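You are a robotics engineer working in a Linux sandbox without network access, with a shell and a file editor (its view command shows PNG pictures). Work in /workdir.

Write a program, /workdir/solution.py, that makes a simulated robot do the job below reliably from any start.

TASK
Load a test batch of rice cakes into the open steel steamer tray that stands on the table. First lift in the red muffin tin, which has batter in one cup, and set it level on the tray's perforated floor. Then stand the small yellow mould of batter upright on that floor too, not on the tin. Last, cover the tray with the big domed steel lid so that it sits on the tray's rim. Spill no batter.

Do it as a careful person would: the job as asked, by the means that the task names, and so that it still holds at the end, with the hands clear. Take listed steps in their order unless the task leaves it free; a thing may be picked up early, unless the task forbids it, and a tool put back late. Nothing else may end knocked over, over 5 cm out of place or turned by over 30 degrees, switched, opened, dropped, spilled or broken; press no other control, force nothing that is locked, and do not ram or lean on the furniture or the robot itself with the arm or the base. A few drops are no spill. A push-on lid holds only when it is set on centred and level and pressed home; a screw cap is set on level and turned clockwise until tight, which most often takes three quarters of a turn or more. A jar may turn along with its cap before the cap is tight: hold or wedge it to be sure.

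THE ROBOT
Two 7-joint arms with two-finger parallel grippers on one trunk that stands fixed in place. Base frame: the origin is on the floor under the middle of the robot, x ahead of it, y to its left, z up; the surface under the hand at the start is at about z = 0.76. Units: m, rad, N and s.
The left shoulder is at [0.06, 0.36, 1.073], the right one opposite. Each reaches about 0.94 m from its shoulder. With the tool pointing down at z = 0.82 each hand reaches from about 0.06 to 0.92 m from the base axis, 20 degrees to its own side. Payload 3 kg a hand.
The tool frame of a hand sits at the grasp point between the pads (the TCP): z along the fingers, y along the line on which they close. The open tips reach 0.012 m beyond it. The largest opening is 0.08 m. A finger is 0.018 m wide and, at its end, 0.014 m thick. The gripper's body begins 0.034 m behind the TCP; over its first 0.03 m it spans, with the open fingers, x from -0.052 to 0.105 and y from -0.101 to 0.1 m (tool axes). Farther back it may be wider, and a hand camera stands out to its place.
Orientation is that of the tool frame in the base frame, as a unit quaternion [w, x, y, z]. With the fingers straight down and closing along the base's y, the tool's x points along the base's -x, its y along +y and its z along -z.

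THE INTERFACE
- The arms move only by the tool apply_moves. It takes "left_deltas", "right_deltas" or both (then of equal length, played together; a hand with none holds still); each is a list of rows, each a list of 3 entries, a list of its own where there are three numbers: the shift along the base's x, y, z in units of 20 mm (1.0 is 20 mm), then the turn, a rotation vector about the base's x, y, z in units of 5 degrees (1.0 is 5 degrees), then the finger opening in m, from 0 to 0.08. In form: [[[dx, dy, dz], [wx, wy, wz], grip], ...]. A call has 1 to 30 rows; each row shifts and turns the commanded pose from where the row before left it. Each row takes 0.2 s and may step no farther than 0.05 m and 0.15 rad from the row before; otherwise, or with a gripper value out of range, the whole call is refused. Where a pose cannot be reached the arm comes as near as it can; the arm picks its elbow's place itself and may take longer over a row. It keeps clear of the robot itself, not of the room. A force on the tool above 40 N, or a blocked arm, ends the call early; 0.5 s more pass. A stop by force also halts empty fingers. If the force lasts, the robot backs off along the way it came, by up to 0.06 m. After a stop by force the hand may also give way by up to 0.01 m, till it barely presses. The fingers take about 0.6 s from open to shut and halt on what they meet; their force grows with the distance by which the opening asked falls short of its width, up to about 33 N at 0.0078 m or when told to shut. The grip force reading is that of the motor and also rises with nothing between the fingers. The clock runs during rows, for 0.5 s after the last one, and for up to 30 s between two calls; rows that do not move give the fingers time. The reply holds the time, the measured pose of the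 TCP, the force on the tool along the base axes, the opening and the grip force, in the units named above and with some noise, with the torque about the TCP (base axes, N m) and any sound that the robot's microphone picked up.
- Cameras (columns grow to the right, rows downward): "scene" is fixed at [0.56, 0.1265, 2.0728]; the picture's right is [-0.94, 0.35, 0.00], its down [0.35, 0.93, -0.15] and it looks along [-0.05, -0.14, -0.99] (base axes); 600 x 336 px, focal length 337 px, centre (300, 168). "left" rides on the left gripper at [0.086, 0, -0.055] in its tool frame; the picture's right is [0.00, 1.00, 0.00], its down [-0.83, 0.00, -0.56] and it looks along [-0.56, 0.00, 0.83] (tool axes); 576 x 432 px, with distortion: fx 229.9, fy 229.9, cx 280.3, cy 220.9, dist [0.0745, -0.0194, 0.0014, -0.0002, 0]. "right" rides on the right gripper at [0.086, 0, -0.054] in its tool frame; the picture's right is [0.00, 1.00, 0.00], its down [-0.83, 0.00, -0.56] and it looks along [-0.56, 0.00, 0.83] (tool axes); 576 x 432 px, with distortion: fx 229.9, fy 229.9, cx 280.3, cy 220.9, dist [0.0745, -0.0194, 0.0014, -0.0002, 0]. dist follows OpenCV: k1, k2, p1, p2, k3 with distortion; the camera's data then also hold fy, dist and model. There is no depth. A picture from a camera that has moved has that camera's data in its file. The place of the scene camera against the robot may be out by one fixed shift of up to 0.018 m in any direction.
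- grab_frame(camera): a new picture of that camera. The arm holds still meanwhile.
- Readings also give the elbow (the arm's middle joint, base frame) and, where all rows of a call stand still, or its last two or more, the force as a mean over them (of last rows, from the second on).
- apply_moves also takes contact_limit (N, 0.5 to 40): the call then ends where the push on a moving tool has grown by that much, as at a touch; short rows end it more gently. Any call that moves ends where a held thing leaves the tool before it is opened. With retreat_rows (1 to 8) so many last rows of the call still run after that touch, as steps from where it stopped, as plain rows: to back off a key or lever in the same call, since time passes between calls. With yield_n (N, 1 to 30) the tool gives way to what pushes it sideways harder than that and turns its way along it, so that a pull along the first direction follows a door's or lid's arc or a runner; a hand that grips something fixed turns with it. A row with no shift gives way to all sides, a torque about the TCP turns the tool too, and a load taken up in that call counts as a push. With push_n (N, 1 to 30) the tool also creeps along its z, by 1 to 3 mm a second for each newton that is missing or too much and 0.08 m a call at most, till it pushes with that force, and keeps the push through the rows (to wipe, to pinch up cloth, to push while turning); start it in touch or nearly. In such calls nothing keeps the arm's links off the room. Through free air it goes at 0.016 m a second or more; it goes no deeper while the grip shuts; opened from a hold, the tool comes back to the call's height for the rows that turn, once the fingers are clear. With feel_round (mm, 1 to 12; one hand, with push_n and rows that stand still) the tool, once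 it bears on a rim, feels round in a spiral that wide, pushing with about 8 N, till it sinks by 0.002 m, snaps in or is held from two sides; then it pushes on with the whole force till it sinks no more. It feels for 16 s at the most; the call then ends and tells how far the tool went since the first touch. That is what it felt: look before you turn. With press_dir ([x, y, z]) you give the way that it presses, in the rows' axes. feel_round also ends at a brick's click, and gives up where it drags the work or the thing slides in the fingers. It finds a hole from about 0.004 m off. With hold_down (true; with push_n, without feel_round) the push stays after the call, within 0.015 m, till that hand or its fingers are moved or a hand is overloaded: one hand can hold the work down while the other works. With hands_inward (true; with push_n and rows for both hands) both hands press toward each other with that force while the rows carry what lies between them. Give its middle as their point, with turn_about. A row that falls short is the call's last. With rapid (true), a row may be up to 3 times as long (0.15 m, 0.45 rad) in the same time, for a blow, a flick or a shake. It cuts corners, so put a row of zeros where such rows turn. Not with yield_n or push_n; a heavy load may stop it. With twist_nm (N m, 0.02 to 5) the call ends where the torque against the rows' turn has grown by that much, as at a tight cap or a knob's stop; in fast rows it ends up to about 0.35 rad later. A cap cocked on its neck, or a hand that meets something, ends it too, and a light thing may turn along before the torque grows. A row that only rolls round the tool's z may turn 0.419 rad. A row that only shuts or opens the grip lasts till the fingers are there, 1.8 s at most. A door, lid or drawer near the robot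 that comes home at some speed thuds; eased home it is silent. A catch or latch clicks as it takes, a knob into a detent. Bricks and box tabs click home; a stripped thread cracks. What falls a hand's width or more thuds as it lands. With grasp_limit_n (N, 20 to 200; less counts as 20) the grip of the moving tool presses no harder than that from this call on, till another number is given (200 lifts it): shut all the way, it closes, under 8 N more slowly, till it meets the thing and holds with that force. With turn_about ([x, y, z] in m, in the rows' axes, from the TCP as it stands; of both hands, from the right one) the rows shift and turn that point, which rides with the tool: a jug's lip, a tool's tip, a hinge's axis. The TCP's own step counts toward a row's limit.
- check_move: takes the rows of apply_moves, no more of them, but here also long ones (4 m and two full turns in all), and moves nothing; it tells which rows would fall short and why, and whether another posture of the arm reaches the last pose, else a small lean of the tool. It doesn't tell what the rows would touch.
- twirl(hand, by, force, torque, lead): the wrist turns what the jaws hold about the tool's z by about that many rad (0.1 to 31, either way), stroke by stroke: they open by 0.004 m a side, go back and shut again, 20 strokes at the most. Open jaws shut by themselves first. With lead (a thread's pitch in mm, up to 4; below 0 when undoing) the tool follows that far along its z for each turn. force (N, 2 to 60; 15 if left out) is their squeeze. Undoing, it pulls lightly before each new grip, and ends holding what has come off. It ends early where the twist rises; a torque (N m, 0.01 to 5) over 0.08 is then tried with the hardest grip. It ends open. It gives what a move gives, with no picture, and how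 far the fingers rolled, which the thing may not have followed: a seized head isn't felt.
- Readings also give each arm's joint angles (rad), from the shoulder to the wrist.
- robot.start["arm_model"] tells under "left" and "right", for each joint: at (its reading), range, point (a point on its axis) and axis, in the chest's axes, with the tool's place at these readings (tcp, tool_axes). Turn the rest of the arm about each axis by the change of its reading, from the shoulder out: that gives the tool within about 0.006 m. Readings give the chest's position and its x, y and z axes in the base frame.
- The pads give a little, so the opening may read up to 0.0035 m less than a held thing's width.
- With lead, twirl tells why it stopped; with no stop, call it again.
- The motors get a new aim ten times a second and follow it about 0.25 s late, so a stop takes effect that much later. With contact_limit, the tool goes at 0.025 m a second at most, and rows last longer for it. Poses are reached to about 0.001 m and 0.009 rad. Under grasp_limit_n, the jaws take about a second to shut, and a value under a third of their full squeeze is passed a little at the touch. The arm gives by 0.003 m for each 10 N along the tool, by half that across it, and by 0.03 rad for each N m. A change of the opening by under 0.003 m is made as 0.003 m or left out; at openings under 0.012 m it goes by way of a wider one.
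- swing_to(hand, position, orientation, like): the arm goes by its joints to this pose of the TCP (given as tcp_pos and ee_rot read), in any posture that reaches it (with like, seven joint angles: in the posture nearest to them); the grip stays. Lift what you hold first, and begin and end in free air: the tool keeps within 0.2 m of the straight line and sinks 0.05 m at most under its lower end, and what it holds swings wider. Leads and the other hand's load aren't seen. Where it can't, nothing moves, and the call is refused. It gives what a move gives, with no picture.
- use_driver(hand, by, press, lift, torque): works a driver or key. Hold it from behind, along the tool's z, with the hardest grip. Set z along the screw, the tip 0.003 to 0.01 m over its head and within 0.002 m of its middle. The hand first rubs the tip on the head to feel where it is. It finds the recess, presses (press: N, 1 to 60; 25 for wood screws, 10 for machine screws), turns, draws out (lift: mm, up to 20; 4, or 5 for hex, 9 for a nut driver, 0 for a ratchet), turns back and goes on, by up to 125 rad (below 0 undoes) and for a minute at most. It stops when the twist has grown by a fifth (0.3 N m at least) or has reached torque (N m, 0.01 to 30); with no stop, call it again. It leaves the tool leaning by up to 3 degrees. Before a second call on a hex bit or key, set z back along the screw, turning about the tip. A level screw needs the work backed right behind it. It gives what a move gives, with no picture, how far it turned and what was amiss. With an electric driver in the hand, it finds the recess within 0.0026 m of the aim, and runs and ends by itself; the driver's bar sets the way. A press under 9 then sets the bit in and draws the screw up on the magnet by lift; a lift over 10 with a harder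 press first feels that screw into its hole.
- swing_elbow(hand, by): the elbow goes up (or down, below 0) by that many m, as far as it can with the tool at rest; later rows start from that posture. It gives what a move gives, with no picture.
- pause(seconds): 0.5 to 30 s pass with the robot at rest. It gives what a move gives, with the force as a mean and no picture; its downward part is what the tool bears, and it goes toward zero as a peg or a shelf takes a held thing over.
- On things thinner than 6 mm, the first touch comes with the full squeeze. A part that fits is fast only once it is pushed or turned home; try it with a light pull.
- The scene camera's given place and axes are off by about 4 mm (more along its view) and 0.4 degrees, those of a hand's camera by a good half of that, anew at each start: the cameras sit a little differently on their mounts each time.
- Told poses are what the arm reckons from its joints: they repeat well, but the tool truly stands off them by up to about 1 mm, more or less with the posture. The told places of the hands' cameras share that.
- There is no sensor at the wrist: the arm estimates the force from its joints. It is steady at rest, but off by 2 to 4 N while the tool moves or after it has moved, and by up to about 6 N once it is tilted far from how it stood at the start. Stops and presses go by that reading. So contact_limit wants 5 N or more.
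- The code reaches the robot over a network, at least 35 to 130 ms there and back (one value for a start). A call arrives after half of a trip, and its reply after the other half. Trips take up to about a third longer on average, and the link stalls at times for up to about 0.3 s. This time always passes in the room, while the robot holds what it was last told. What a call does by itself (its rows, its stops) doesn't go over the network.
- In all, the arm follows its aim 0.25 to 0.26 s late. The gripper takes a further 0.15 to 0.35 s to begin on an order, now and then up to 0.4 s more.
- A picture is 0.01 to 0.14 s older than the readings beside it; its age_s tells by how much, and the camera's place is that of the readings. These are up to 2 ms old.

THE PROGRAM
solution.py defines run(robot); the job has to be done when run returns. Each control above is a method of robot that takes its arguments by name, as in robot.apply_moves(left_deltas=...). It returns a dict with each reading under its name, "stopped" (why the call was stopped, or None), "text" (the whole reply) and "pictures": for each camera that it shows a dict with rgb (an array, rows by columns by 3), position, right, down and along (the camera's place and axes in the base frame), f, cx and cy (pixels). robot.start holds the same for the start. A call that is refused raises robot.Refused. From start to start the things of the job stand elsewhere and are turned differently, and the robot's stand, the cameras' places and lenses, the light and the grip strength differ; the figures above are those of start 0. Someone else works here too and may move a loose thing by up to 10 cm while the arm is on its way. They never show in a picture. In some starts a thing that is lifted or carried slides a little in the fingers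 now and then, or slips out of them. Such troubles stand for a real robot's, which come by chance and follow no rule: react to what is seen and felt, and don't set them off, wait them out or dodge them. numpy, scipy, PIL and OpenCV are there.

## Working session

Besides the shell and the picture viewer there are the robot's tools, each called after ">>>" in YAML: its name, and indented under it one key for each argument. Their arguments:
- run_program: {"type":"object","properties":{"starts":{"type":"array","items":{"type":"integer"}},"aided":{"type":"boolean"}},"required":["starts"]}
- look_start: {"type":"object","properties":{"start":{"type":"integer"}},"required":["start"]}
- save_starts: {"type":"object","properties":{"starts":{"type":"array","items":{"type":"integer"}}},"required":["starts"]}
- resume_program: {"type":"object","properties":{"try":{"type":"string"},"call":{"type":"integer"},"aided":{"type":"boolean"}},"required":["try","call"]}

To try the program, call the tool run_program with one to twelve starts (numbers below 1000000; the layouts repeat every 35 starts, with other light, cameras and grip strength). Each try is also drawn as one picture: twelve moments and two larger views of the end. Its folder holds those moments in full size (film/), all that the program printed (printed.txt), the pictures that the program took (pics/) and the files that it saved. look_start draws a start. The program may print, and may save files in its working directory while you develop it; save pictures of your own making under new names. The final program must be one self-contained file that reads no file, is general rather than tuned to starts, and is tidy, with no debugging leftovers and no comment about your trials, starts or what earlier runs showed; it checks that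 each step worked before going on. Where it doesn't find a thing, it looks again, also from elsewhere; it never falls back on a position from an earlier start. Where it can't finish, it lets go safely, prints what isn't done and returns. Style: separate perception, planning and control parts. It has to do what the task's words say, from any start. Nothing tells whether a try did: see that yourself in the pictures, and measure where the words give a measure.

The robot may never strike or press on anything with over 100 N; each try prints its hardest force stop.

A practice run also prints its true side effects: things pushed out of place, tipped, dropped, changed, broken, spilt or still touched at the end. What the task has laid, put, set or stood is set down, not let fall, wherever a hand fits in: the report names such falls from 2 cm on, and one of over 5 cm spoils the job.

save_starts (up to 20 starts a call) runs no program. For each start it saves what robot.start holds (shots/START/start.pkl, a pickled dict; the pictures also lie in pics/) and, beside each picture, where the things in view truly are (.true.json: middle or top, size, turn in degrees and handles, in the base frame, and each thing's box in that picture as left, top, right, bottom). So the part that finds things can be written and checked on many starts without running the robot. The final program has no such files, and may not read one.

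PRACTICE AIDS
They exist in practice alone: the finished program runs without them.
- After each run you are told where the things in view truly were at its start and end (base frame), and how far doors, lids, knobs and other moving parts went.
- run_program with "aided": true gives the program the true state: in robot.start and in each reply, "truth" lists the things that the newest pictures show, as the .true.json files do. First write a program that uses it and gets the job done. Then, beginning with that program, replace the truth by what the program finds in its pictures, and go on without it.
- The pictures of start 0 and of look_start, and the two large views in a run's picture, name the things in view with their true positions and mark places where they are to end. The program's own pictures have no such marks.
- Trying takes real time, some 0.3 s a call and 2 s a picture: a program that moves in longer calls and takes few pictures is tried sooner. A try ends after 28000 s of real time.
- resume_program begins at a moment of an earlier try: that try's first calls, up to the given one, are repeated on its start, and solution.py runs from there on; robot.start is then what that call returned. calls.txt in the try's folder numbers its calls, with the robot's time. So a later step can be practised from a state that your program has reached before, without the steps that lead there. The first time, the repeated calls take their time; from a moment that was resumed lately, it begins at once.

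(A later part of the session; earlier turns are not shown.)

```bash
cd /workdir && cat build.sh && wc -l src/*.py && python dev/rep.py 028 | head -120
```

```text
#!/bin/bash
cd /workdir; if [ "$1" = debug ]; then cat src/[0-9]*.py dev/debug.py > solution.py; else cat src/[0-9]*.py > solution.py; fi; python -m py_compile solution.py && rm -rf __pycache__ && wc -l solution.py
  151 src/0_head.py
  121 src/1_view.py
  160 src/2_tray.py
  296 src/3_outline.py
  240 src/4_plan.py
  211 src/5_control.py
  260 src/6_job.py
 1439 total
028_start0 t=265.9 tinw=[0.0303, 0.0286, 0.0275] cal=[0.3, 0.2, -0.0] lid:0.77 lid:0.83 lid:0.83 lid:0.84 lid:0.84 lid:0.87 lid:0.86 lid:0.8 lid:0.8 trayMoved=[0.0, 0.0] | n tin [13, -31] z0.779 t0 | mould [-36, 103] z0.778 t0 | r lid [0, -1] z0.984 t0
028_start24 t=246.6 tinw=[0.0304, 0.0284, 0.0294] cal=[-0.4, -1.0, -0.0] mould:0.87 lid:0.87 lid:0.67 lid:0.7 lid:0.77 lid:0.77 trayMoved=[0.0, 0.0] | n tin [-12, -39] z0.779 t0 | mould [-70, 90] z0.778 t0 | r lid [-1, -1] z0.984 t0
      126.8 l STOP at [0.5249, 0.3556, 1.0276] w0.0 eld thing left the tool; the commanded pose is now the 
      126.8 While covering the tray with the lid: it slipped out of the fingers.
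      178.2 While covering the tray with the lid: forced drop.
028_start27 t=301.0 tinw=[0.0307] cal=[0.3, -0.9, -0.0] lid:0.73 lid:0.67 lid:0.8 lid:0.63 lid:0.57 lid:0.57 lid:0.6 lid:0.6 lid:0.53 lid:0.6 lid:0.73 lid:0.57 lid:0.63 trayMoved=[-1.0, 0.0] | n tin [12, -32] z0.779 t0 | mould [-36, 101] z0.778 t0 | r lid [5, 4] z0.984 t0
```

```bash
cd /workdir && cat src/0_head.py src/1_*.py src/2_*.py
```

```text
"""Load the steamer tray: muffin tin in, mould in, lid on.

The hand cameras find each thing by its shape and colour. One hand works while
the other watches the tray. Every step ends with a look at its result; after a
setback the hands are emptied and the step starts again from a fresh look.

The file has five parts: geometry and the shapes of the things, perception,
planning, control of the arms, and the job that ties them together.
Lengths are in metres and angles in radians, all in the base frame.
"""
from contextlib import suppress
from dataclasses import dataclass
from typing import Callable

import cv2
import numpy as np
from scipy import ndimage, optimize, spatial
from scipy.spatial.transform import Rotation

# ----------------------------------------------------------------------------
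# Geometry and the shapes of the things
# ----------------------------------------------------------------------------

UP = np.array([0.0, 0.0, 1.0])
TOOL_DOWN = np.diag([-1.0, 1.0, -1.0])
TABLE_Z = 0.76

# Steamer tray. Its frame lies in the middle of its underside, x toward a handle.
FLOOR_Z = TABLE_Z + 0.003
RIM_Z = TABLE_Z + 0.124
RIM_RADIUS = 0.226
FLOOR_RADIUS = 0.200
HOLE_PITCH = 0.0335
HOLE_RADIUS = 0.0075
HOLE_FIELD_RADIUS = 0.176
TRAY_HANDLE_REACH = 0.282
TRAY_HANDLE_HALF = 0.055
TRAY_HANDLE_Z = TABLE_Z + 0.170

# Muffin tin. Its frame lies in the middle of its underside, x along its length.
TIN_HALF = np.array([0.134, 0.093])
TIN_CORNER = 0.048
TIN_HEIGHT = 0.028

# Mould. Its frame lies in the middle of its underside.
MOULD_RADIUS = 0.0285
MOULD_FOOT_RADIUS = 0.020
MOULD_HEIGHT = 0.029

# Lid. Its frame lies in the middle of the handle's bar, x along the bar.
LID_RADIUS = 0.226
LID_DEPTH = 0.218
SKIRT_HEIGHT = 0.014
BAR_RADIUS = 0.0062
BAR_HALF = 0.042
BAR_BEND = 0.014
LEG_LENGTH = 0.034
LID_ON_TABLE_Z = TABLE_Z + LID_DEPTH
LID_SEATED_Z = RIM_Z - SKIRT_HEIGHT + LID_DEPTH


def heading(angle):
    """The level unit vector at this angle from the base's x."""
    return np.stack([np.cos(angle), np.sin(angle), np.zeros_like(angle)], axis=-1)


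def bearing(vector):
    return float(np.arctan2(vector[1], vector[0]))


def wrap(angle):
    return (angle + np.pi) % (2 * np.pi) - np.pi


def unit(vectors):
    return vectors / np.maximum(np.linalg.norm(vectors, axis=-1, keepdims=True), 1e-9)


def rotation(vector):
    return Rotation.from_rotvec(vector).as_matrix()


def at_height(point, z):
    return np.array([point[0], point[1], z])


def level_distance(a, b):
    return np.linalg.norm((np.asarray(a) - b)[..., :2], axis=-1)


@dataclass(frozen=True)
class Pose:
    p: np.ndarray
    R: np.ndarray

    @staticmethod
    def level(point, yaw=0.0):
        return Pose(np.asarray(point, float), rotation(yaw * UP))

    @property
    def yaw(self):
        return bearing(self.R[:, 0])

    @property
    def tilt(self):
        return float(np.arccos(np.clip(self.R[2, 2], -1, 1)))

    @property
    def is_level(self):
        return self.tilt < np.radians(4)

    def apply(self, points):
        return np.asarray(points, float) @ self.R.T + self.p

    def __matmul__(self, other):
        return Pose(self.apply(other.p), self.R @ other.R)

    def inverse(self):
        return Pose(-self.R.T @ self.p, self.R.T)

    def shifted(self, shift):
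        return Pose(self.p + shift, self.R)

    def at_height(self, z):
        return Pose(at_height(self.p, z), self.R)

    def drawn_back(self, distance):
        """Shifted against its own z."""
        return self.shifted(-distance * self.R[:, 2])

    def nudged(self, step):
        """Shifted by step[:3] and turned by step[3:], both in its own axes."""
        return self @ Pose(step[:3], rotation(step[3:]))

    def step_to(self, other):
        """The shift and the rotation vector, in base axes, that lead to other."""
        return other.p - self.p, Rotation.from_matrix(other.R @ self.R.T).as_rotvec()


def in_tray(pose, tray):
    return level_distance(pose.p, tray.p) < RIM_RADIUS


def tray_handles(tray):
    """Points along both handles of the tray, from the wall out to the grips."""
    root = np.array([RIM_RADIUS, 0.6 * TRAY_HANDLE_HALF, RIM_Z - TABLE_Z - 0.02])
    corner = np.array([TRAY_HANDLE_REACH, TRAY_HANDLE_HALF, TRAY_HANDLE_Z - TABLE_Z])
    quarter = np.vstack([np.linspace(root, corner, 6), np.linspace(corner, corner * [1, 0, 1], 4)])
    return tray.apply(np.vstack([quarter * [sx, sy, 1] for sx in (1, -1) for sy in (1, -1)]))


# ----------------------------------------------------------------------------
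# Perception
# ----------------------------------------------------------------------------

class View:
    """One picture with its camera's geometry.

    mount_error is the estimated error of the camera's told pose; hidden lists
    the corners of solids, such as the fingers, that stand in the picture.
    """

    def __init__(self, name, picture, mount_error=np.zeros(6), hidden=()):
        self.name = name
        self.rgb = np.asarray(picture["rgb"], np.float32)
        axes = np.column_stack([picture["right"], picture["down"], picture["along"]])
        self.told = Pose(np.array(picture["position"], float), Rotation.from_matrix(axes).as_matrix())
        self.pose = self.told.nudged(mount_error)
        self.focal = np.array([picture["f"], picture.get("fy", picture["f"])], float)
        self.centre = np.array([picture["cx"], picture["cy"]], float)
        self.distortion = np.array(picture.get("dist", np.zeros(5)), float)
        self.clear = np.ones(self.rgb.shape[:2], np.float32)
        for corners in hidden:
            hull = cv2.convexHull(np.int32(self.project(corners, self.told)))
            cv2.fillConvexPoly(self.clear, hull, 0.0)

    def project(self, points, pose=None):
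        """Pixels of points; those far outside the field of view land off the picture."""
        pose = pose or self.pose
        local = (np.asarray(points) - pose.p) @ pose.R
        depth = np.maximum(local[..., 2], 1e-6)
        x, y = local[..., 0] / depth, local[..., 1] / depth
        k1, k2, p1, p2, k3 = self.distortion
        r2 = np.minimum(x * x + y * y, 3.0)
        gain = 1 + r2 * (k1 + r2 * (k2 + r2 * k3))
        u = x * gain + 2 * p1 * x * y + p2 * (r2 + 2 * x * x)
        v = y * gain + 2 * p2 * x * y + p1 * (r2 + 2 * y * y)
        return np.clip(np.stack([u, v], axis=-1) * self.focal + self.centre, -5e3, 5e3)

    @staticmethod
    def sample(image, pixels):
        """The image's values at pixels; 0 off the picture."""
        return ndimage.map_coordinates(image, [pixels[..., 1], pixels[..., 0]], order=1)

    def sees(self, points):
        return self.sample(self.clear, self.project(points)) > 0.99

    def from_above(self, image, grid):
        """The image as it falls on a level grid, and where the grid is in view."""
        pixels = self.project(grid.points).astype(np.float32)
        seen = cv2.remap(self.clear, pixels, None, cv2.INTER_LINEAR) > 0.99
        return cv2.remap(image, pixels, None, cv2.INTER_LINEAR, borderMode=cv2.BORDER_REPLICATE), seen

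    def brightness(self):
        return np.log(self.rgb.mean(axis=2) + 12.0)

    def edges(self):
        """From 0 on even ground to 1 on a clear edge."""
        return np.clip(ndimage.gaussian_gradient_magnitude(self.brightness(), 0.8) / 0.08, 0, 1)

    def redness(self):
        red, green, blue = np.moveaxis(np.log(self.rgb + 15.0), 2, 0)
        return red - np.maximum(green, blue)

    def yellowness(self):
        red, green, blue = np.moveaxis(np.log(self.rgb + 15.0), 2, 0)
        return np.minimum(red, green) - blue


class Grid:
    """A level raster: over the whole work space, or round a point."""

    def __init__(self, z, cell, around=None, reach=0.0):
        low, high = ((0.1, -0.85), (1.2, 0.85)) if around is None else (around[:2] - reach, around[:2] + reach)
        x, y = np.meshgrid(np.arange(low[0], high[0], cell), np.arange(low[1], high[1], cell), indexing="ij")
        self.cell = cell
        self.points = np.stack([x, y, np.full_like(x, z)], axis=-1)

    def offsets(self, reach):
        """The level offsets of a square kernel's cells from its middle."""
        count = int(np.ceil(reach / self.cell))
        return np.moveaxis(np.mgrid[-count:count + 1, -count:count + 1], 0, -1) * self.cell

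    def ring_mean(self, image, inner, outer):
        radius = np.linalg.norm(self.offsets(outer), axis=-1)
        kernel = np.float32((radius >= inner) & (radius <= outer))
        return cv2.filter2D(image, -1, kernel / kernel.sum())

    def beside(self, image, offset):
        """For each cell, the image's value at this offset from it."""
        shift = np.float32([[1, 0, -offset[1] / self.cell], [0, 1, -offset[0] / self.cell]])
        return cv2.warpAffine(image, shift, image.shape[::-1])

    def peaks(self, score, floor, apart):
        """The cells of the local maxima above floor, the highest first."""
        size = 2 * int(apart / self.cell) + 1
        cells = np.argwhere((score > floor) & (score == ndimage.maximum_filter(score, size)))
        return cells[np.argsort(-score[tuple(cells.T)])]

    def refine(self, score, peaks):
        """The points, between the cells, at which these peaks have their tops."""
        i, j = peaks.T
        offsets = [peak_offset(score[i - di, j - dj], score[i, j], score[i + di, j + dj])
                   for di, dj in ((1, 0), (0, 1))]
        return self.points[i, j] + self.cell * np.column_stack([*offsets, np.zeros(len(i))])


def peak_offset(before, peak, after):
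    """Where a parabola through three samples has its top, relative to the middle one."""
    return np.clip(0.5 * (after - before) / np.maximum(2 * peak - before - after, 1e-9), -0.5, 0.5)


def gripper_solids(tool, opening):
    """The corners of the two fingers and of the edge of the gripper's body that comes into view."""
    inner = opening / 2 - 0.002
    fingers = [[(x, side * y, z) for x in (-0.011, 0.011)
                for y, z in ((inner, 0.014), (inner + 0.016, 0.014), (inner, -0.04), (inner + 0.034, -0.04))]
               for side in (1, -1)]
    body = [(x, y, z) for x in (0.0, 0.03) for y in (-0.1, 0.1) for z in (-0.032, -0.06)]
    return [tool.apply(corners) for corners in fingers + [body]]


# --- The tray: its floor is a hexagonal lattice of holes ---

def hole_lattice():
    i, j = np.mgrid[-7:8, -7:8].reshape(2, -1)
    points = HOLE_PITCH * (np.outer(i, heading(0.0)) + np.outer(j, heading(np.pi / 3)))
    return points[np.linalg.norm(points, axis=1) < HOLE_FIELD_RADIUS]


HOLES = hole_lattice()


def find_spots(view):
    """The middles of all round spots of a hole's size on the plane of the tray's floor."""
    grid = Grid(TABLE_Z, 0.0015)
    image, seen = view.from_above(np.log(view.rgb + 12.0), grid)
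    zones = ((0.0, 0.8 * HOLE_RADIUS), (1.3 * HOLE_RADIUS, 1.8 * HOLE_RADIUS))
    means = [grid.ring_mean(image, *zone) for zone in zones]
    spread = sum(grid.ring_mean(image ** 2, *zone) - mean ** 2 for zone, mean in zip(zones, means))
    contrast = np.linalg.norm(means[0] - means[1], axis=2)
    evenness = contrast / np.sqrt(np.maximum(spread.sum(axis=2), 0) + 0.002)
    usable = ndimage.binary_erosion(seen, iterations=9)
    return grid.refine(contrast, grid.peaks(np.where(usable & (evenness > 1.2), contrast, 0), 0.05, HOLE_RADIUS))


def match_holes(lattice, spots, within):
    """Pairs the spots with the lattice's places; gives the holes, in the tray's frame, and the spots."""
    distance, index = spatial.cKDTree(lattice).query(spots)
    return HOLES[index[distance < within]], spots[distance < within]


def align_level(local, measured):
    """The level pose that carries the local points best onto the measured ones."""
    a, b = local - local.mean(axis=0), measured - measured.mean(axis=0)
    turn = rotation(np.arctan2(np.cross(a, b)[:, 2].sum(), (a * b).sum()) * UP)
    return Pose(measured.mean(axis=0) - turn @ local.mean(axis=0), turn)


def rim_support(view, edges, centre):
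    """The share of the tray's rim, were it round this centre, that lies on an edge."""
    outward = heading(np.linspace(0, 2 * np.pi, 90, endpoint=False))
    rim = at_height(centre, RIM_Z) + (RIM_RADIUS - 0.003) * outward
    return np.mean(view.sample(edges, view.project(rim)) * view.sees(rim))


def find_tray(view):
    """The tray's pose (its yaw only up to 60 degrees), and the holes with their pixels."""
    spots = find_spots(view)
    apart = spots[:, None] - spots[None]
    links = np.abs(np.linalg.norm(apart, axis=2) - HOLE_PITCH) < 0.003
    regular = links.sum(axis=1) >= 2
    if regular.sum() < 12:
        return None
    crowd = (np.linalg.norm(apart, axis=2) < 3 * HOLE_PITCH) @ links.sum(axis=1)
    seed = np.argmax(crowd * links.sum(axis=1))
    near = links & (np.linalg.norm(apart[seed], axis=1) < HOLE_FIELD_RADIUS)
    yaw = np.angle(np.exp(6j * np.arctan2(apart[near][:, 1], apart[near][:, 0])).sum()) / 6
    lattice = Pose.level(spots[seed], yaw).apply(HOLES)
    for _ in range(3):
        holes, matched = match_holes(lattice, spots, 0.004)
        if len(holes) < 8:
            return None
        lattice = (HOLES + UP) @ np.linalg.lstsq(holes + UP, matched, rcond=None)[0]

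    # Any hole could be the middle one: the field's extent and the rim decide.
    edges = ndimage.maximum_filter(view.edges(), 3)
    lattice -= lattice.mean(axis=0)
    centre = max(lattice + spots[seed], key=lambda centre: len(match_holes(lattice + centre, spots, 0.004)[0])
                 + 20 * rim_support(view, edges, centre))
    holes, matched = match_holes(lattice + centre, spots, 0.004)
    if len(holes) < 15:
        return None
    return TraySighting(align_level(holes, matched), view, holes, view.project(matched))


@dataclass(frozen=True)
class TraySighting:
    pose: Pose
    view: View
    holes: np.ndarray
    pixels: np.ndarray

    def holes_in(self, tray):
        """The seen holes in the frame of a slightly different estimate of the tray."""
        return HOLES[spatial.cKDTree(tray.apply(HOLES)).query(self.pose.apply(self.holes))[1]]


def calibrate(sightings):
    """Fits the tray's pose and each hand camera's mount error to several sightings."""
    guess = sightings[-1].pose
    holes = [sighting.holes_in(guess) for sighting in sightings]
    mount_sigma = np.array([0.0015, 0.0015, 0.0035, 0.0025, 0.0025, 0.0025])
    reading_sigma = np.repeat([0.0004, 0.0006], 3)

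    def unpack(x):
        tray = guess.nudged(np.array([x[0], x[1], 0, 0, 0, x[2]]) * 0.01)
        errors = x[3:].reshape(-1, 6)
        return tray, {"left": errors[0] * mount_sigma, "right": errors[1] * mount_sigma}, errors[2:] * reading_sigma

    def residuals(x):
        tray, mounts, readings = unpack(x)
        parts = [x[3:]]
        for sighting, local, reading in zip(sightings, holes, readings):
            camera = sighting.view.told.nudged(mounts[sighting.view.name] + reading)
            miss = (sighting.view.project(tray.apply(local), camera) - sighting.pixels).ravel() / 0.3
            parts.append(miss / (1 + miss ** 2 / 4) ** 0.25)
        return np.concatenate(parts)

    return unpack(optimize.least_squares(residuals, np.zeros(15 + 6 * len(sightings))).x)[:2]


RIM_DOUBT = 0.016
FLOOR_DOUBT = 0.005


def find_rim(view, near):
    """The middle of the tray's rim, if that is in view within 0.13 m of near; farther off it has to show better."""
    grid = Grid(RIM_Z, 0.002, near, RIM_RADIUS + 0.14)
    edges, seen = view.from_above(view.edges(), grid)
    inner, rim, outer = (grid.ring_mean(edges * seen, RIM_RADIUS + offset - 0.004, RIM_RADIUS + offset + 0.004)
                         for offset in (-0.013, -0.003, 0.007))
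    score = cv2.GaussianBlur(rim - (inner + outer) / 2, (0, 0), 0.7)
    distance = level_distance(grid.points, near)
    cells = grid.peaks(score * np.where(distance < RIM_DOUBT, 1.6, distance < 0.13), 0.14, 0.02)
    return at_height(grid.refine(score, cells)[0], TABLE_Z) if len(cells) else None


def find_moved_tray(view, tray, rim_bias):
    """The tray's new pose, or None unless it is seen to have been moved.

    The rim shows however full the tray is, but its reflections make it a rough
    measure; the floor is taken instead where enough of it shows.
    """
    rim = find_rim(view, tray.p + rim_bias)
    if rim is None:
        return None
    found, doubt = Pose(rim - rim_bias, tray.R), RIM_DOUBT
    floor = find_tray(view)
    if floor is not None and len(floor.holes) >= 25 and level_distance(floor.pose.p, found.p) < RIM_DOUBT:
        least_turn = wrap(6 * (floor.pose.yaw - tray.yaw)) / 6
        found, doubt = Pose.level(floor.pose.p, tray.yaw + least_turn), FLOOR_DOUBT
    return found if level_distance(found.p, tray.p) > doubt else None


def turn_to_handles(tray, views):
    """Of the poses that fit the lattice, the one whose x points at a black handle."""
    grip = np.linspace([TRAY_HANDLE_REACH, -0.035, 0], [TRAY_HANDLE_REACH, 0.035, 0], 9)
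    heights = TRAY_HANDLE_Z - TABLE_Z - np.array([0.0, 0.005, 0.01])
    grips = np.vstack([grip, -grip]) + heights[:, None, None] * UP
    options = [Pose.level(tray.p, tray.yaw + turn) for turn in np.radians([0, 60, 120])]
    return max(options, key=lambda option: sum(
        dark_bar_score(view, view.brightness(), option.apply(grips), option.R[:, 1]).max() for view in views))


def dark_bar_score(view, brightness, axis, along):
    """How much darker than both its sides a bar through these points is, on average."""
    aside = 2.0 * BAR_RADIUS * unit(np.cross(along, axis - view.pose.p))
    middle, one, other = (view.sample(brightness, view.project(axis + k * aside)) for k in (0, 1, -1))
    return np.mean(np.clip(np.minimum(one, other) - middle, -0.2, 0.5) * view.sees(axis), axis=-1)
```

```bash
cd /workdir && cat src/3_*.py src/4_*.py
```

```text
# --- Fitting a known outline to the edges in pictures ---

@dataclass(frozen=True)
class Shape:
    """What a thing looks like.

    cue(view) is an image in which the thing is higher than its surroundings, by
    about contrast. outline(eye) gives points on its silhouette and tangents that
    run counterclockwise round it, for a camera at eye; all in the thing's frame.
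    """
    cue: Callable
    contrast: float
    outline: Callable


@dataclass(frozen=True)
class Fit:
    pose: Pose
    support: float


@dataclass(frozen=True)
class Edges:
    """Outline points, the edge pixels found for them, and how clear those are."""
    view: View
    points: np.ndarray
    pixels: np.ndarray
    normals: np.ndarray
    weights: np.ndarray

    def misses(self, pose):
        return ((self.view.project(pose.apply(self.points)) - self.pixels) * self.normals).sum(axis=1)


def find_edges(shape, pose, view, cue, reach):
    """Looks across the outline, up to reach to either side, for the steepest fall of the cue."""
    points, tangents = shape.outline(pose.inverse().apply(view.pose.p))
    seen = view.sees(pose.apply(points))
    points, tangents = points[seen], tangents[seen]
    pixels = view.project(pose.apply(points))
    normals = unit(view.project(pose.apply(points + 0.001 * tangents)) - pixels)[:, ::-1] * [-1, 1]
    span = np.maximum(reach * view.focal[0] / np.linalg.norm(pose.apply(points) - view.pose.p, axis=1), 2.0)
    steps = np.arange(-30, 30.1, 0.5)
    across = pixels[:, None] + steps[:, None] * normals[:, None]
    fall = -ndimage.gaussian_filter1d(view.sample(cue, across), 1.6, axis=1, order=1) * 6 / shape.contrast
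    fall *= ndimage.minimum_filter1d(view.sample(view.clear, across) > 0.99, 9, axis=1)
    nearness = np.clip(1 - (steps / (1.5 * span[:, None])) ** 2, 0, 1)
    best = np.argmax((np.sqrt(np.maximum(fall, 0)) * nearness)[:, 1:-1], axis=1) + 1
    before, peak, after = (fall[np.arange(len(points)), best + k] for k in (-1, 0, 1))
    found = pixels + (steps[best] + 0.5 * peak_offset(before, peak, after))[:, None] * normals
    return Edges(view, points, found, normals, np.clip(peak, 0, 1))


def fit_outline(shape, guess, views, freedom, reaches=(0.008, 0.004, 0.002, 0.002), camera_sigma=0.0005):
    """The pose near guess whose outline lies on the views' edges.

    freedom holds how far the pose is likely to be off, as in Pose.nudged. The
    fit's support is the share of the outline in view that lies on clear edges.
    """
    cues = [shape.cue(view) for view in views]
    x = np.zeros(6 + 3 * len(views))

    def poses(x):
        pose = guess.nudged(x[:6] * freedom)
        return [pose.shifted(camera_sigma * camera_error) for camera_error in x[6:].reshape(-1, 3)]

    def residuals(x, edges):
        misses = np.concatenate([found.misses(pose) for found, pose in zip(edges, poses(x))]) / 0.7
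        weights = np.concatenate([found.weights for found in edges])
        return np.concatenate([x, weights * np.sign(misses) * np.sqrt(2 * np.log1p(misses ** 2))])

    for reach in reaches:
        edges = [find_edges(shape, pose, view, cue, reach) for pose, view, cue in zip(poses(x), views, cues)]
        x = optimize.least_squares(residuals, x, args=(edges,), max_nfev=20).x
    on_edge = np.concatenate([(np.abs(found.misses(pose)) < 1.5) & (found.weights > 0.35)
                              for found, pose in zip(edges, poses(x))])
    return Fit(guess.nudged(x[:6] * freedom), on_edge.sum() / max(len(on_edge), 30))


def best_fit(shape, guesses, view, freedom, least_support=0.8, **options):
    """The pose of the best of the fits from these guesses, if it is good enough."""
    best = max((fit_outline(shape, guess, [view], freedom, **options) for guess in guesses),
               key=lambda fit: fit.support, default=None)
    return best.pose if best and best.support > least_support else None


ON_A_SURFACE = np.array([0.01, 0.01, 0.0003, 0.0, 0.0, 0.1])
ANY_WAY = np.array([0.006, 0.006, 0.006, 0.04, 0.04, 0.04])


# --- The tin: a red rectangle with round corners ---

def tin_distance(points):
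    """How far points, in the tin's frame, lie outside its edge as seen from above."""
    beyond = np.abs(points[..., :2]) - (TIN_HALF - TIN_CORNER)
    return np.linalg.norm(np.maximum(beyond, 0), axis=-1) + np.minimum(beyond.max(axis=-1), 0) - TIN_CORNER


def tin_edge():
    """Points round the tin's edge, at the height of its underside, and the outward directions there."""
    rays = heading(np.linspace(0, 2 * np.pi, 96, endpoint=False))
    points = 0.2 * rays
    for _ in range(8):
        points -= tin_distance(points)[:, None] * rays
    core = np.append(TIN_HALF - TIN_CORNER, 0)
    return points, unit(points - np.clip(points, -core, core))


def tin_outline(eye):
    """Seen at a flat angle the glossy tin looks grey, so those parts are left out."""
    points, outward = tin_edge()
    points = points + TIN_HEIGHT * UP
    steep = unit(eye - points)[:, 2] > 0.55
    return points[steep], np.cross(UP, outward[steep])


TIN_SHAPE = Shape(lambda view: np.tanh(view.redness() / 0.5), 0.5, tin_outline)


def spot_tin(view):
    """Rough poses of level red patches of the tin's shape."""
    grid = Grid(TABLE_Z + TIN_HEIGHT, 0.005)
    redness, seen = view.from_above(view.redness(), grid)
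    red = np.float32(np.clip((redness - 0.35) / 0.1, -1, 1) * seen)
    yaws = np.radians(np.arange(0, 180, 6))
    scores = []
    for yaw in yaws:
        distance = tin_distance(grid.offsets(0.17) @ rotation(yaw * UP)[:2, :2])
        inside, outside = (distance < -0.002) & (distance > -0.02), (distance > 0.002) & (distance < 0.02)
        kernel = np.float32(inside / inside.sum() - outside / outside.sum()) / 2
        scores.append(cv2.filter2D(red, -1, kernel, borderType=cv2.BORDER_CONSTANT))
    return [Pose.level(grid.points[i, j], yaws[np.argmax([score[i, j] for score in scores])])
            for i, j in grid.peaks(np.max(scores, axis=0), 0.35, 0.1)[:2]]


def spot_leaning_tin(view, tray):
    """Rough poses of a tin that has fallen against the tray's wall, from outside or from within."""
    red = np.float32(np.clip((view.redness() - 0.35) / 0.1, 0, 1) * view.clear)
    grid = Grid(RIM_Z - 0.025, 0.005, tray.p, RIM_RADIUS + 0.25)
    patch, seen = view.from_above(red, grid)
    share = grid.ring_mean(patch * seen, 0.0, 0.15)
    if share.max() < 0.12:
        return []
    middle = grid.points[share > 0.9 * share.max()].mean(axis=0)
    points, outward = tin_edge()
    bands = np.stack([points - 0.01 * outward, points + 0.01 * outward])

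    def pose_of(x):
        return Pose(middle + 0.1 * x[:3], rotation([x[3], x[4], 0]) @ rotation(x[5] * UP))

    def mismatch(x, image):
        inside, outside = view.sample(image, view.project(pose_of(x).apply(bands)))
        return np.mean(outside - inside)

    soft = cv2.GaussianBlur(red, (0, 0), 4.0)
    hinge = np.cross(UP, heading(bearing(middle - tray.p)))
    starts = [np.array([0, 0, 0, *(lean * hinge[:2]), yaw])
              for lean in (-0.7, -0.4, 0.4, 0.7) for yaw in np.radians(np.arange(0, 180, 15))]
    starts.sort(key=lambda x: mismatch(x, soft))
    best = min((optimize.minimize(mismatch, x, args=(soft,), method="Powell", options={"maxfev": 600})
                for x in starts[:6]), key=lambda result: result.fun)
    return [pose_of(best.x) @ Pose.level(-TIN_HEIGHT * UP)]


# --- The mould: a small yellow ring round pale batter ---

def mould_outline(eye):
    outward = heading(np.linspace(0, 2 * np.pi, 60, endpoint=False))
    top, foot = MOULD_RADIUS * outward + MOULD_HEIGHT * UP, MOULD_FOOT_RADIUS * outward
    tangents = np.cross(UP, outward)
    wall_hidden = ((eye - top) * np.cross(tangents, top - foot)).sum(axis=1) < 0
    return top[wall_hidden], tangents[wall_hidden]


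MOULD_SHAPE = Shape(View.yellowness, 0.4, mould_outline)


def spot_mould(view):
    """Rough poses of level yellow rings of the mould's size."""
    grid = Grid(TABLE_Z + MOULD_HEIGHT, 0.0015)
    yellowness, seen = view.from_above(view.yellowness(), grid)
    yellow = cv2.GaussianBlur(yellowness, (0, 0), 1.0)
    rays = heading(np.linspace(0, 2 * np.pi, 24, endpoint=False))
    rises = [np.clip(grid.beside(yellow, (MOULD_RADIUS - 0.003) * ray)
                     - grid.beside(yellow, (MOULD_RADIUS + 0.012) * ray), -0.1, 0.3) / 0.3 for ray in rays]
    pale = grid.ring_mean(yellow, 0.022, MOULD_RADIUS) > grid.ring_mean(yellow, 0.0, 0.012)
    score = cv2.GaussianBlur(np.mean(rises, axis=0), (0, 0), 2.0) * (pale & ndimage.binary_erosion(seen, iterations=12))
    return [Pose.level(grid.points[i, j]) for i, j in grid.peaks(score, 0.4, 0.03)[:3]]


# --- The lid: a large circle with a black bow handle above its middle ---

def handle_axis():
    """Points along the middle of the lid's handle, from foot to foot, and its direction there."""
    bend = np.linspace(0, np.pi / 2, 7)[1:-1]
    half = np.vstack([
        np.linspace([BAR_HALF, 0, -LEG_LENGTH], [BAR_HALF, 0, -BAR_BEND], 10),
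        [BAR_HALF - BAR_BEND, 0, -BAR_BEND] + BAR_BEND * heading(bend)[:, [0, 2, 1]],
        np.linspace([BAR_HALF - BAR_BEND, 0, 0], [0.0015, 0, 0], 10)])
    points = np.vstack([half, half[::-1] * [-1, 1, 1]])
    return points, unit(np.gradient(points, axis=0))


HANDLE_AXIS, HANDLE_ALONG = handle_axis()


def handle_outline(eye):
    aside = BAR_RADIUS * unit(np.cross(HANDLE_AXIS - eye, HANDLE_ALONG))
    points, tangents = np.vstack([HANDLE_AXIS + aside, HANDLE_AXIS - aside]), np.vstack([HANDLE_ALONG, -HANDLE_ALONG])
    passes = np.linalg.norm(np.cross(unit(points - eye)[:, None], HANDLE_AXIS - eye), axis=2).min(axis=1)
    uncovered = passes > 0.93 * BAR_RADIUS
    return points[uncovered], tangents[uncovered]


LID_SHAPE = Shape(lambda view: -view.brightness(), 0.4, handle_outline)


def spot_lid_circles(view, tray):
    """Circles of the lid's size on the table, the tray's own left out."""
    grid = Grid(TABLE_Z + SKIRT_HEIGHT, 0.004)
    image, seen = view.from_above(cv2.GaussianBlur(view.brightness(), (0, 0), 0.8), grid)
    slopes = np.stack(np.gradient(image), axis=-1) * ndimage.binary_erosion(seen, iterations=2)[..., None]
    score = np.zeros_like(image)
    rays = heading(np.linspace(0, 2 * np.pi, 60, endpoint=False))
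    for ray in rays:
        across, along = np.abs(slopes @ ray[:2]), np.abs(slopes @ np.cross(UP, ray)[:2])
        edge = cv2.dilate(np.float32(np.clip((across - 2 * along) / 0.08, 0, 1)), np.ones((2, 2)))
        score += grid.beside(edge, LID_RADIUS * ray) / len(rays)
    score[level_distance(grid.points, tray.p) < RIM_RADIUS + 0.7 * LID_RADIUS] = 0
    return [Fit(Pose.level(grid.points[i, j]), score[i, j]) for i, j in grid.peaks(score, 0.55, 0.04)[:3]]


def spot_handle(views, around, reach, yaws):
    """The level pose, within reach of a point, at which the lid's handle looks darkest."""
    places = Grid(around[2], 0.003, around, reach).points.reshape(-1, 1, 3)
    brightness = [cv2.GaussianBlur(view.brightness(), (0, 0), 1.0) for view in views]
    turns = [rotation(yaw * UP) for yaw in yaws]
    scores = np.array([sum(dark_bar_score(view, image, places + HANDLE_AXIS[::2] @ turn.T, HANDLE_ALONG[::2] @ turn.T)
                           for view, image in zip(views, brightness)) for turn in turns]) / len(views)
    k, place = np.unravel_index(np.argmax(scores), scores.shape)
    return Fit(Pose(places[place, 0], turns[k]), scores[k, place])


def spot_lid(view, tray):
    """The rough pose of the lid on the table: a circle with the handle over its middle."""
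    options = []
    for circle in spot_lid_circles(view, tray):
        handle = spot_handle([view], at_height(circle.pose.p, LID_ON_TABLE_Z), 0.03, np.radians(np.arange(0, 180, 7.5)))
        if handle.support > 0.15:
            options.append(Fit(handle.pose, circle.support + handle.support))
    return max(options, key=lambda fit: fit.support).pose if options else None


def measure_lid(views, guess, freedom, reach):
    """The lid's pose from close views of its handle, if that lies within reach of the guess."""
    rough = spot_handle(views, guess.p, reach, guess.yaw + np.radians(np.arange(-20, 21, 5)))
    fit = fit_outline(LID_SHAPE, rough.pose, views, freedom)
    return fit.pose if fit.support > 0.65 else None


def slid_poses(pinched):
    """Guesses for a held lid, given its pose had it not slid since the grip."""
    return [pinched.shifted(-slide * UP) for slide in (0.0, 0.008, 0.016)]


def measure_slide(pinched, own_view):
    """Roughly how far the lid has slid down in the fingers."""
    lid = best_fit(LID_SHAPE, slid_poses(pinched), own_view, np.array([0, 0, 0.008, 0.02, 0, 0]), 0.6) or pinched
    return pinched.p[2] - lid.p[2]


def measure_held_lid(pinched, own_view, side_view):
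    """How the lid hangs: the view from the side shows its slide and pitch; the hand's own, its roll about the bar."""
    lid = best_fit(LID_SHAPE, slid_poses(pinched), side_view, np.array([0.003, 0, 0.008, 0, 0.02, 0]), 0.6) or pinched
    return best_fit(LID_SHAPE, [lid], own_view, np.array([0, 0, 0, 0.02, 0, 0]), 0.6, camera_sigma=0.002) or lid


# --- Finding the tin and the mould ---

def standing(poses, tray, near):
    """The poses set on the table or the tray's floor; if near is given, only those close to it."""
    return [pose.at_height(FLOOR_Z if in_tray(pose, tray) else TABLE_Z) for pose in poses
            if near is None or level_distance(pose.p, near.p) < 0.2]


def find_mould(view, tray, near=None):
    return best_fit(MOULD_SHAPE, standing(spot_mould(view), tray, near), view, ON_A_SURFACE, 0.65)


def find_tin(view, tray, near=None):
    if near is not None and not near.is_level:
        return best_fit(TIN_SHAPE, [near], view, 3 * ANY_WAY)
    level = best_fit(TIN_SHAPE, standing(spot_tin(view), tray, near), view, ON_A_SURFACE)
    return level or best_fit(TIN_SHAPE, spot_leaning_tin(view, tray), view, 3 * ANY_WAY)


# ----------------------------------------------------------------------------
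# Planning
# ----------------------------------------------------------------------------

SHOULDERS = {"left": np.array([0.06, 0.36, 1.073]), "right": np.array([0.06, -0.36, 1.073])}
OUTWARD = {"left": 1, "right": -1}
CAMERA_IN_TOOL = np.array([0.086, 0.0, -0.054])
EASY_REACH = 0.78
HOVER_Z = 1.01
LID_LEAN = np.radians(45)
LID_HOVER_Z = LID_SEATED_Z + SKIRT_HEIGHT + 0.027
LID_CARRY_Z = TRAY_HANDLE_Z + 0.035 + LID_DEPTH


def tool_pose(point, yaw, lean=0.0):
    """The tool pointing down, its camera behind it as seen along yaw, its tips leaning ahead."""
    return Pose(np.asarray(point, float), rotation(yaw * UP) @ rotation([0, -lean, 0]) @ TOOL_DOWN)


def tool_yaw(pose):
    """The tool's yaw, counted so that it never jumps within the wrist's range."""
    middle = np.radians(30)
    return wrap(bearing(pose.R[:, 1]) - np.pi / 2 - middle) + middle


def camera_at(point, yaw, lean=0.0):
    tool = tool_pose(point, yaw, lean)
    return tool.shifted(-tool.R @ CAMERA_IN_TOOL)


def straight_path(start, end, count):
    """Poses from start to end in equal steps, turning the way the wrist can."""
    swing = tool_yaw(end) - tool_yaw(start)
    rest = Rotation.from_matrix((rotation(swing * UP) @ start.R).T @ end.R).as_rotvec()
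    return [Pose(start.p + s * (end.p - start.p), rotation(s * swing * UP) @ start.R @ rotation(s * rest))
            for s in np.linspace(0, 1, count + 1)]


def toward_tray(side, tray):
    return bearing(tray.p - SHOULDERS[side])


# --- Where to look from ---

def survey_poses(side, tray):
    """Poses from which a hand's camera overlooks its half of the table, and the tray once that is known."""
    out = OUTWARD[side]
    poses = [camera_at([0.36, 0.23 * out, 1.25], 0.0, np.radians(-19)),
             camera_at([0.52, 0.36 * out, 1.28], np.radians(-35 * out), np.radians(-25)),
             camera_at([0.40, 0.45 * out, 1.25], np.radians(-70 * out), np.radians(-15))]
    return poses if tray is None else poses + [watch_pose(side, tray)]


def watch_pose(side, tray):
    """Out of the other hand's way, with the tray's floor in view."""
    yaw = toward_tray(side, tray) - OUTWARD[side] * np.radians(45)
    return camera_at(at_height(tray.p, 1.25) - 0.42 * heading(yaw), yaw)


def calibration_poses(side, tray):
    """Close views of the tray's floor from different directions."""
    ahead = toward_tray(side, tray)
    if side == "left":
        return [camera_at(at_height(tray.p, 1.15) - 0.27 * heading(ahead), ahead), watch_pose(side, tray)]
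    return [camera_at(at_height(tray.p, 1.09) - 0.15 * heading(yaw) - 0.03 * heading(ahead), yaw)
            for yaw in ahead + np.radians([-50, 70])]


def broadside_pose(tray):
    """The right hand's camera looks across the lid's handle, past the left hand, over the tray."""
    yaw = toward_tray("left", tray) + np.radians(100)
    return camera_at(at_height(tray.p, LID_HOVER_Z + 0.042) - 0.29 * heading(yaw), yaw, np.radians(42))


def handle_view_poses(lid):
    """To either side behind the lid's handle, where its bar and both its legs show."""
    return [lid @ tool_pose([-0.06, aside, 0.07], 0.0, LID_LEAN) for aside in (0.11, -0.11)]


# --- The tin and the mould ---

@dataclass(frozen=True, eq=False)
class Transfer:
    """The tool's poses for moving a dish, in their order, and the dish's pose after that."""
    side: str
    far_look: Pose
    near_look: Pose
    grasp: Pose
    lifted: Pose
    arrival: Pose
    release: Pose
    goal: Pose

    def waypoints(self):
        return [self.far_look, self.near_look, self.grasp, self.lifted, self.arrival, self.release]


def hand_clearance(tool, tray, lid):
    """The level gap between the gripper's body and the tray's wall, its handles or the lid."""
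    body = tool.apply([(x, y, 0) for x in np.linspace(-0.052, 0.105, 7) for y in np.linspace(-0.1, 0.1, 9)])
    beyond_wall = level_distance(body, tray.p) - RIM_RADIUS
    if in_tray(tool, tray):
        return np.min(-beyond_wall)
    return min(beyond_wall.min(), level_distance(body, lid.p).min() - LID_RADIUS,
               level_distance(body[:, None], tray_handles(tray)).min() - 0.02)


def carry_height(dish, grasp, release, tray, lid):
    """Just over the tray's rim, unless the way passes a handle or the lid."""
    way = np.linspace(grasp.p, release.p, 20)
    top = RIM_Z
    if level_distance(way[:, None], tray_handles(tray)).min() < dish.radius + 0.025:
        top = TRAY_HANDLE_Z + 0.008
    if level_distance(way, lid.p).min() < dish.radius + 0.16:
        top = max(top, LID_ON_TABLE_Z - 0.04)
    return top + dish.grip_height + 0.035


def drawn_into_reach(side, point, along, most):
    """The point slid along a direction, by no more than most, till the hand reaches it with ease."""
    options = point + np.outer(np.linspace(-most, most, 15), along)
    excess = np.maximum(level_distance(options, SHOULDERS[side]) - EASY_REACH, 0)
    return options[np.argmin(excess + 0.01 * level_distance(options, point))]


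def tin_goal(side, tray, places):
    """Across the tray and off its middle, which leaves room for the mould on the left."""
    left = tray.R[:, 0] * np.sign(tray.R[1, 0])
    along = np.cross(left, UP)
    point = drawn_into_reach(side, at_height(tray.p, FLOOR_Z) - 0.033 * left, along, 0.028)
    return Pose.level(point, bearing(along))


def mould_goal(side, tray, places):
    """Beside the tin, on the side with more room, with yaw pointing away from the tray's middle."""
    tin = places["tin"]
    aside = tin.R[:, 1] * np.sign(tin.R[:, 1] @ (tray.p - tin.p))
    out = (tin.p - tray.p) @ aside + TIN_HALF[1] + 0.02 + MOULD_RADIUS
    point = drawn_into_reach(side, at_height(tray.p, FLOOR_Z) + out * aside, tin.R[:, 0], 0.05)
    return Pose.level(point, bearing(point - tray.p))


def tin_is_placed(tin, tray, places):
    edge = tin.apply(tin_edge()[0])
    room = FLOOR_RADIUS - TIN_HALF[1] + abs((tin.p - tray.p) @ tin.R[:, 1])
    on_floor = tin.is_level and tin.p[2] < FLOOR_Z + 0.01 and level_distance(edge, tray.p).max() < FLOOR_RADIUS
    return on_floor and room > 2 * MOULD_RADIUS + 0.06


def mould_is_placed(mould, tray, places):
    gap = tin_distance(places["tin"].inverse().apply(mould.p)) - MOULD_RADIUS
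    return gap > 0.004 and level_distance(mould.p, tray.p) < FLOOR_RADIUS - MOULD_RADIUS - 0.02


@dataclass(frozen=True)
class Dish:
    """A thing that is gripped from above at its middle and set on the tray's floor."""
    name: str
    find: Callable
    goal: Callable
    is_placed: Callable
    radius: float
    symmetry: int           # the number of yaws at which it can be gripped
    grip_height: float      # of the TCP over its underside
    opening: float
    held_widths: tuple
    near_look: tuple        # the TCP's place for the last picture, in the axes of the grasp


# The fingers go into the tin's two empty middle cups and pinch the web between them.
TIN = Dish("tin", find_tin, tin_goal, tin_is_placed, radius=0.15, symmetry=2, grip_height=0.017,
           opening=0.056, held_widths=(0.026, 0.036), near_look=(0.045, 0, -0.09))
MOULD = Dish("mould", find_mould, mould_goal, mould_is_placed, radius=MOULD_RADIUS, symmetry=24, grip_height=0.018,
             opening=0.08, held_widths=(0.045, 0.062), near_look=(0, 0, -0.06))


def plan_transfers(dish, pose, tray, places):
    """The ways to move a dish to its goal, the best first: clear of things, with little turning."""
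    grip_point = (dish.grip_height + (0 if pose.is_level else 0.003)) * UP
    options = []
    for side in ("right", "left"):
        goal = dish.goal(side, tray, places)
        release = goal @ tool_pose(grip_point, 0.0)
        for k in range(dish.symmetry):
            grasp = pose @ tool_pose(grip_point, 2 * np.pi * k / dish.symmetry)
            if not np.radians(-100) < tool_yaw(grasp) - bearing(grasp.p - SHOULDERS[side]) < np.radians(130):
                continue
            cramped = max(0.045 - hand_clearance(grasp, tray, places["lid"]), 0)
            too_near = level_distance(grasp.p, SHOULDERS[side]) < 0.285
            cost = 100 * cramped + abs(tool_yaw(grasp) - tool_yaw(release)) + 2 * (side == "left") + 4 * too_near
            height = carry_height(dish, grasp, release, tray, places["lid"])
            upright = tool_pose(grasp.p, tool_yaw(grasp))
            options.append((cost, Transfer(
                side, upright @ Pose.level((0.03, 0, -0.23)), grasp @ Pose.level(dish.near_look), grasp,
                upright.at_height(height), release.at_height(height), release, goal)))
    return [transfer for _, transfer in sorted(options, key=lambda option: option[0])]


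# --- The lid ---

# The tool in the lid's frame. It leans along the bar, for reach, and holds the bar high on
# its pads, which leaves room for a slide; behind the pads the fingers would not grip it.
LID_PINCH = tool_pose(-0.006 * UP, 0.0, LID_LEAN)


def facing_tray(lid, tray):
    """The lid's pose made level, with its x along the bar toward the tray's side."""
    ahead = toward_tray("left", tray) - np.radians(15)
    return Pose.level(lid.p, ahead + wrap(2 * (lid.yaw - ahead)) / 2)


def lid_escape(lid, tray):
    """The least level shift that takes the lid out from under the tray's handles."""
    places = Grid(lid.p[2], 0.005, lid.p, 0.16).points.reshape(-1, 3)
    lack = sum(np.maximum(LID_RADIUS + need - distance, 0) for need, distance in (
        (0.03, level_distance(places[:, None], tray_handles(tray)).min(axis=1)),
        (RIM_RADIUS + 0.01, level_distance(places, tray.p)),
        (0.16, level_distance(places, SHOULDERS["left"]))))
    return places[np.argmin(10 * lack + level_distance(places, lid.p))] - lid.p


def lid_arrival(tray):
    return Pose.level(at_height(tray.p, LID_CARRY_Z), toward_tray("left", tray)) @ LID_PINCH


def lid_correction(lid):
    """A lid whose skirt rests on the rim is high on that side, so it belongs farther toward its low side."""
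    return 0.004 * unit(at_height(lid.R[:, 2], 0)) * (lid.tilt > np.radians(1))


def skirt_middle(lid):
    return lid.apply([0, 0, -LID_DEPTH])


def lid_is_seated(lid, tray):
    """With its skirt resting on the rim instead of inside it, the lid stands higher and askew."""
    return (abs(lid.p[2] - LID_SEATED_Z) < 0.003 and lid.tilt < np.radians(1.6)
            and level_distance(lid.p, tray.p) < 0.011)
```

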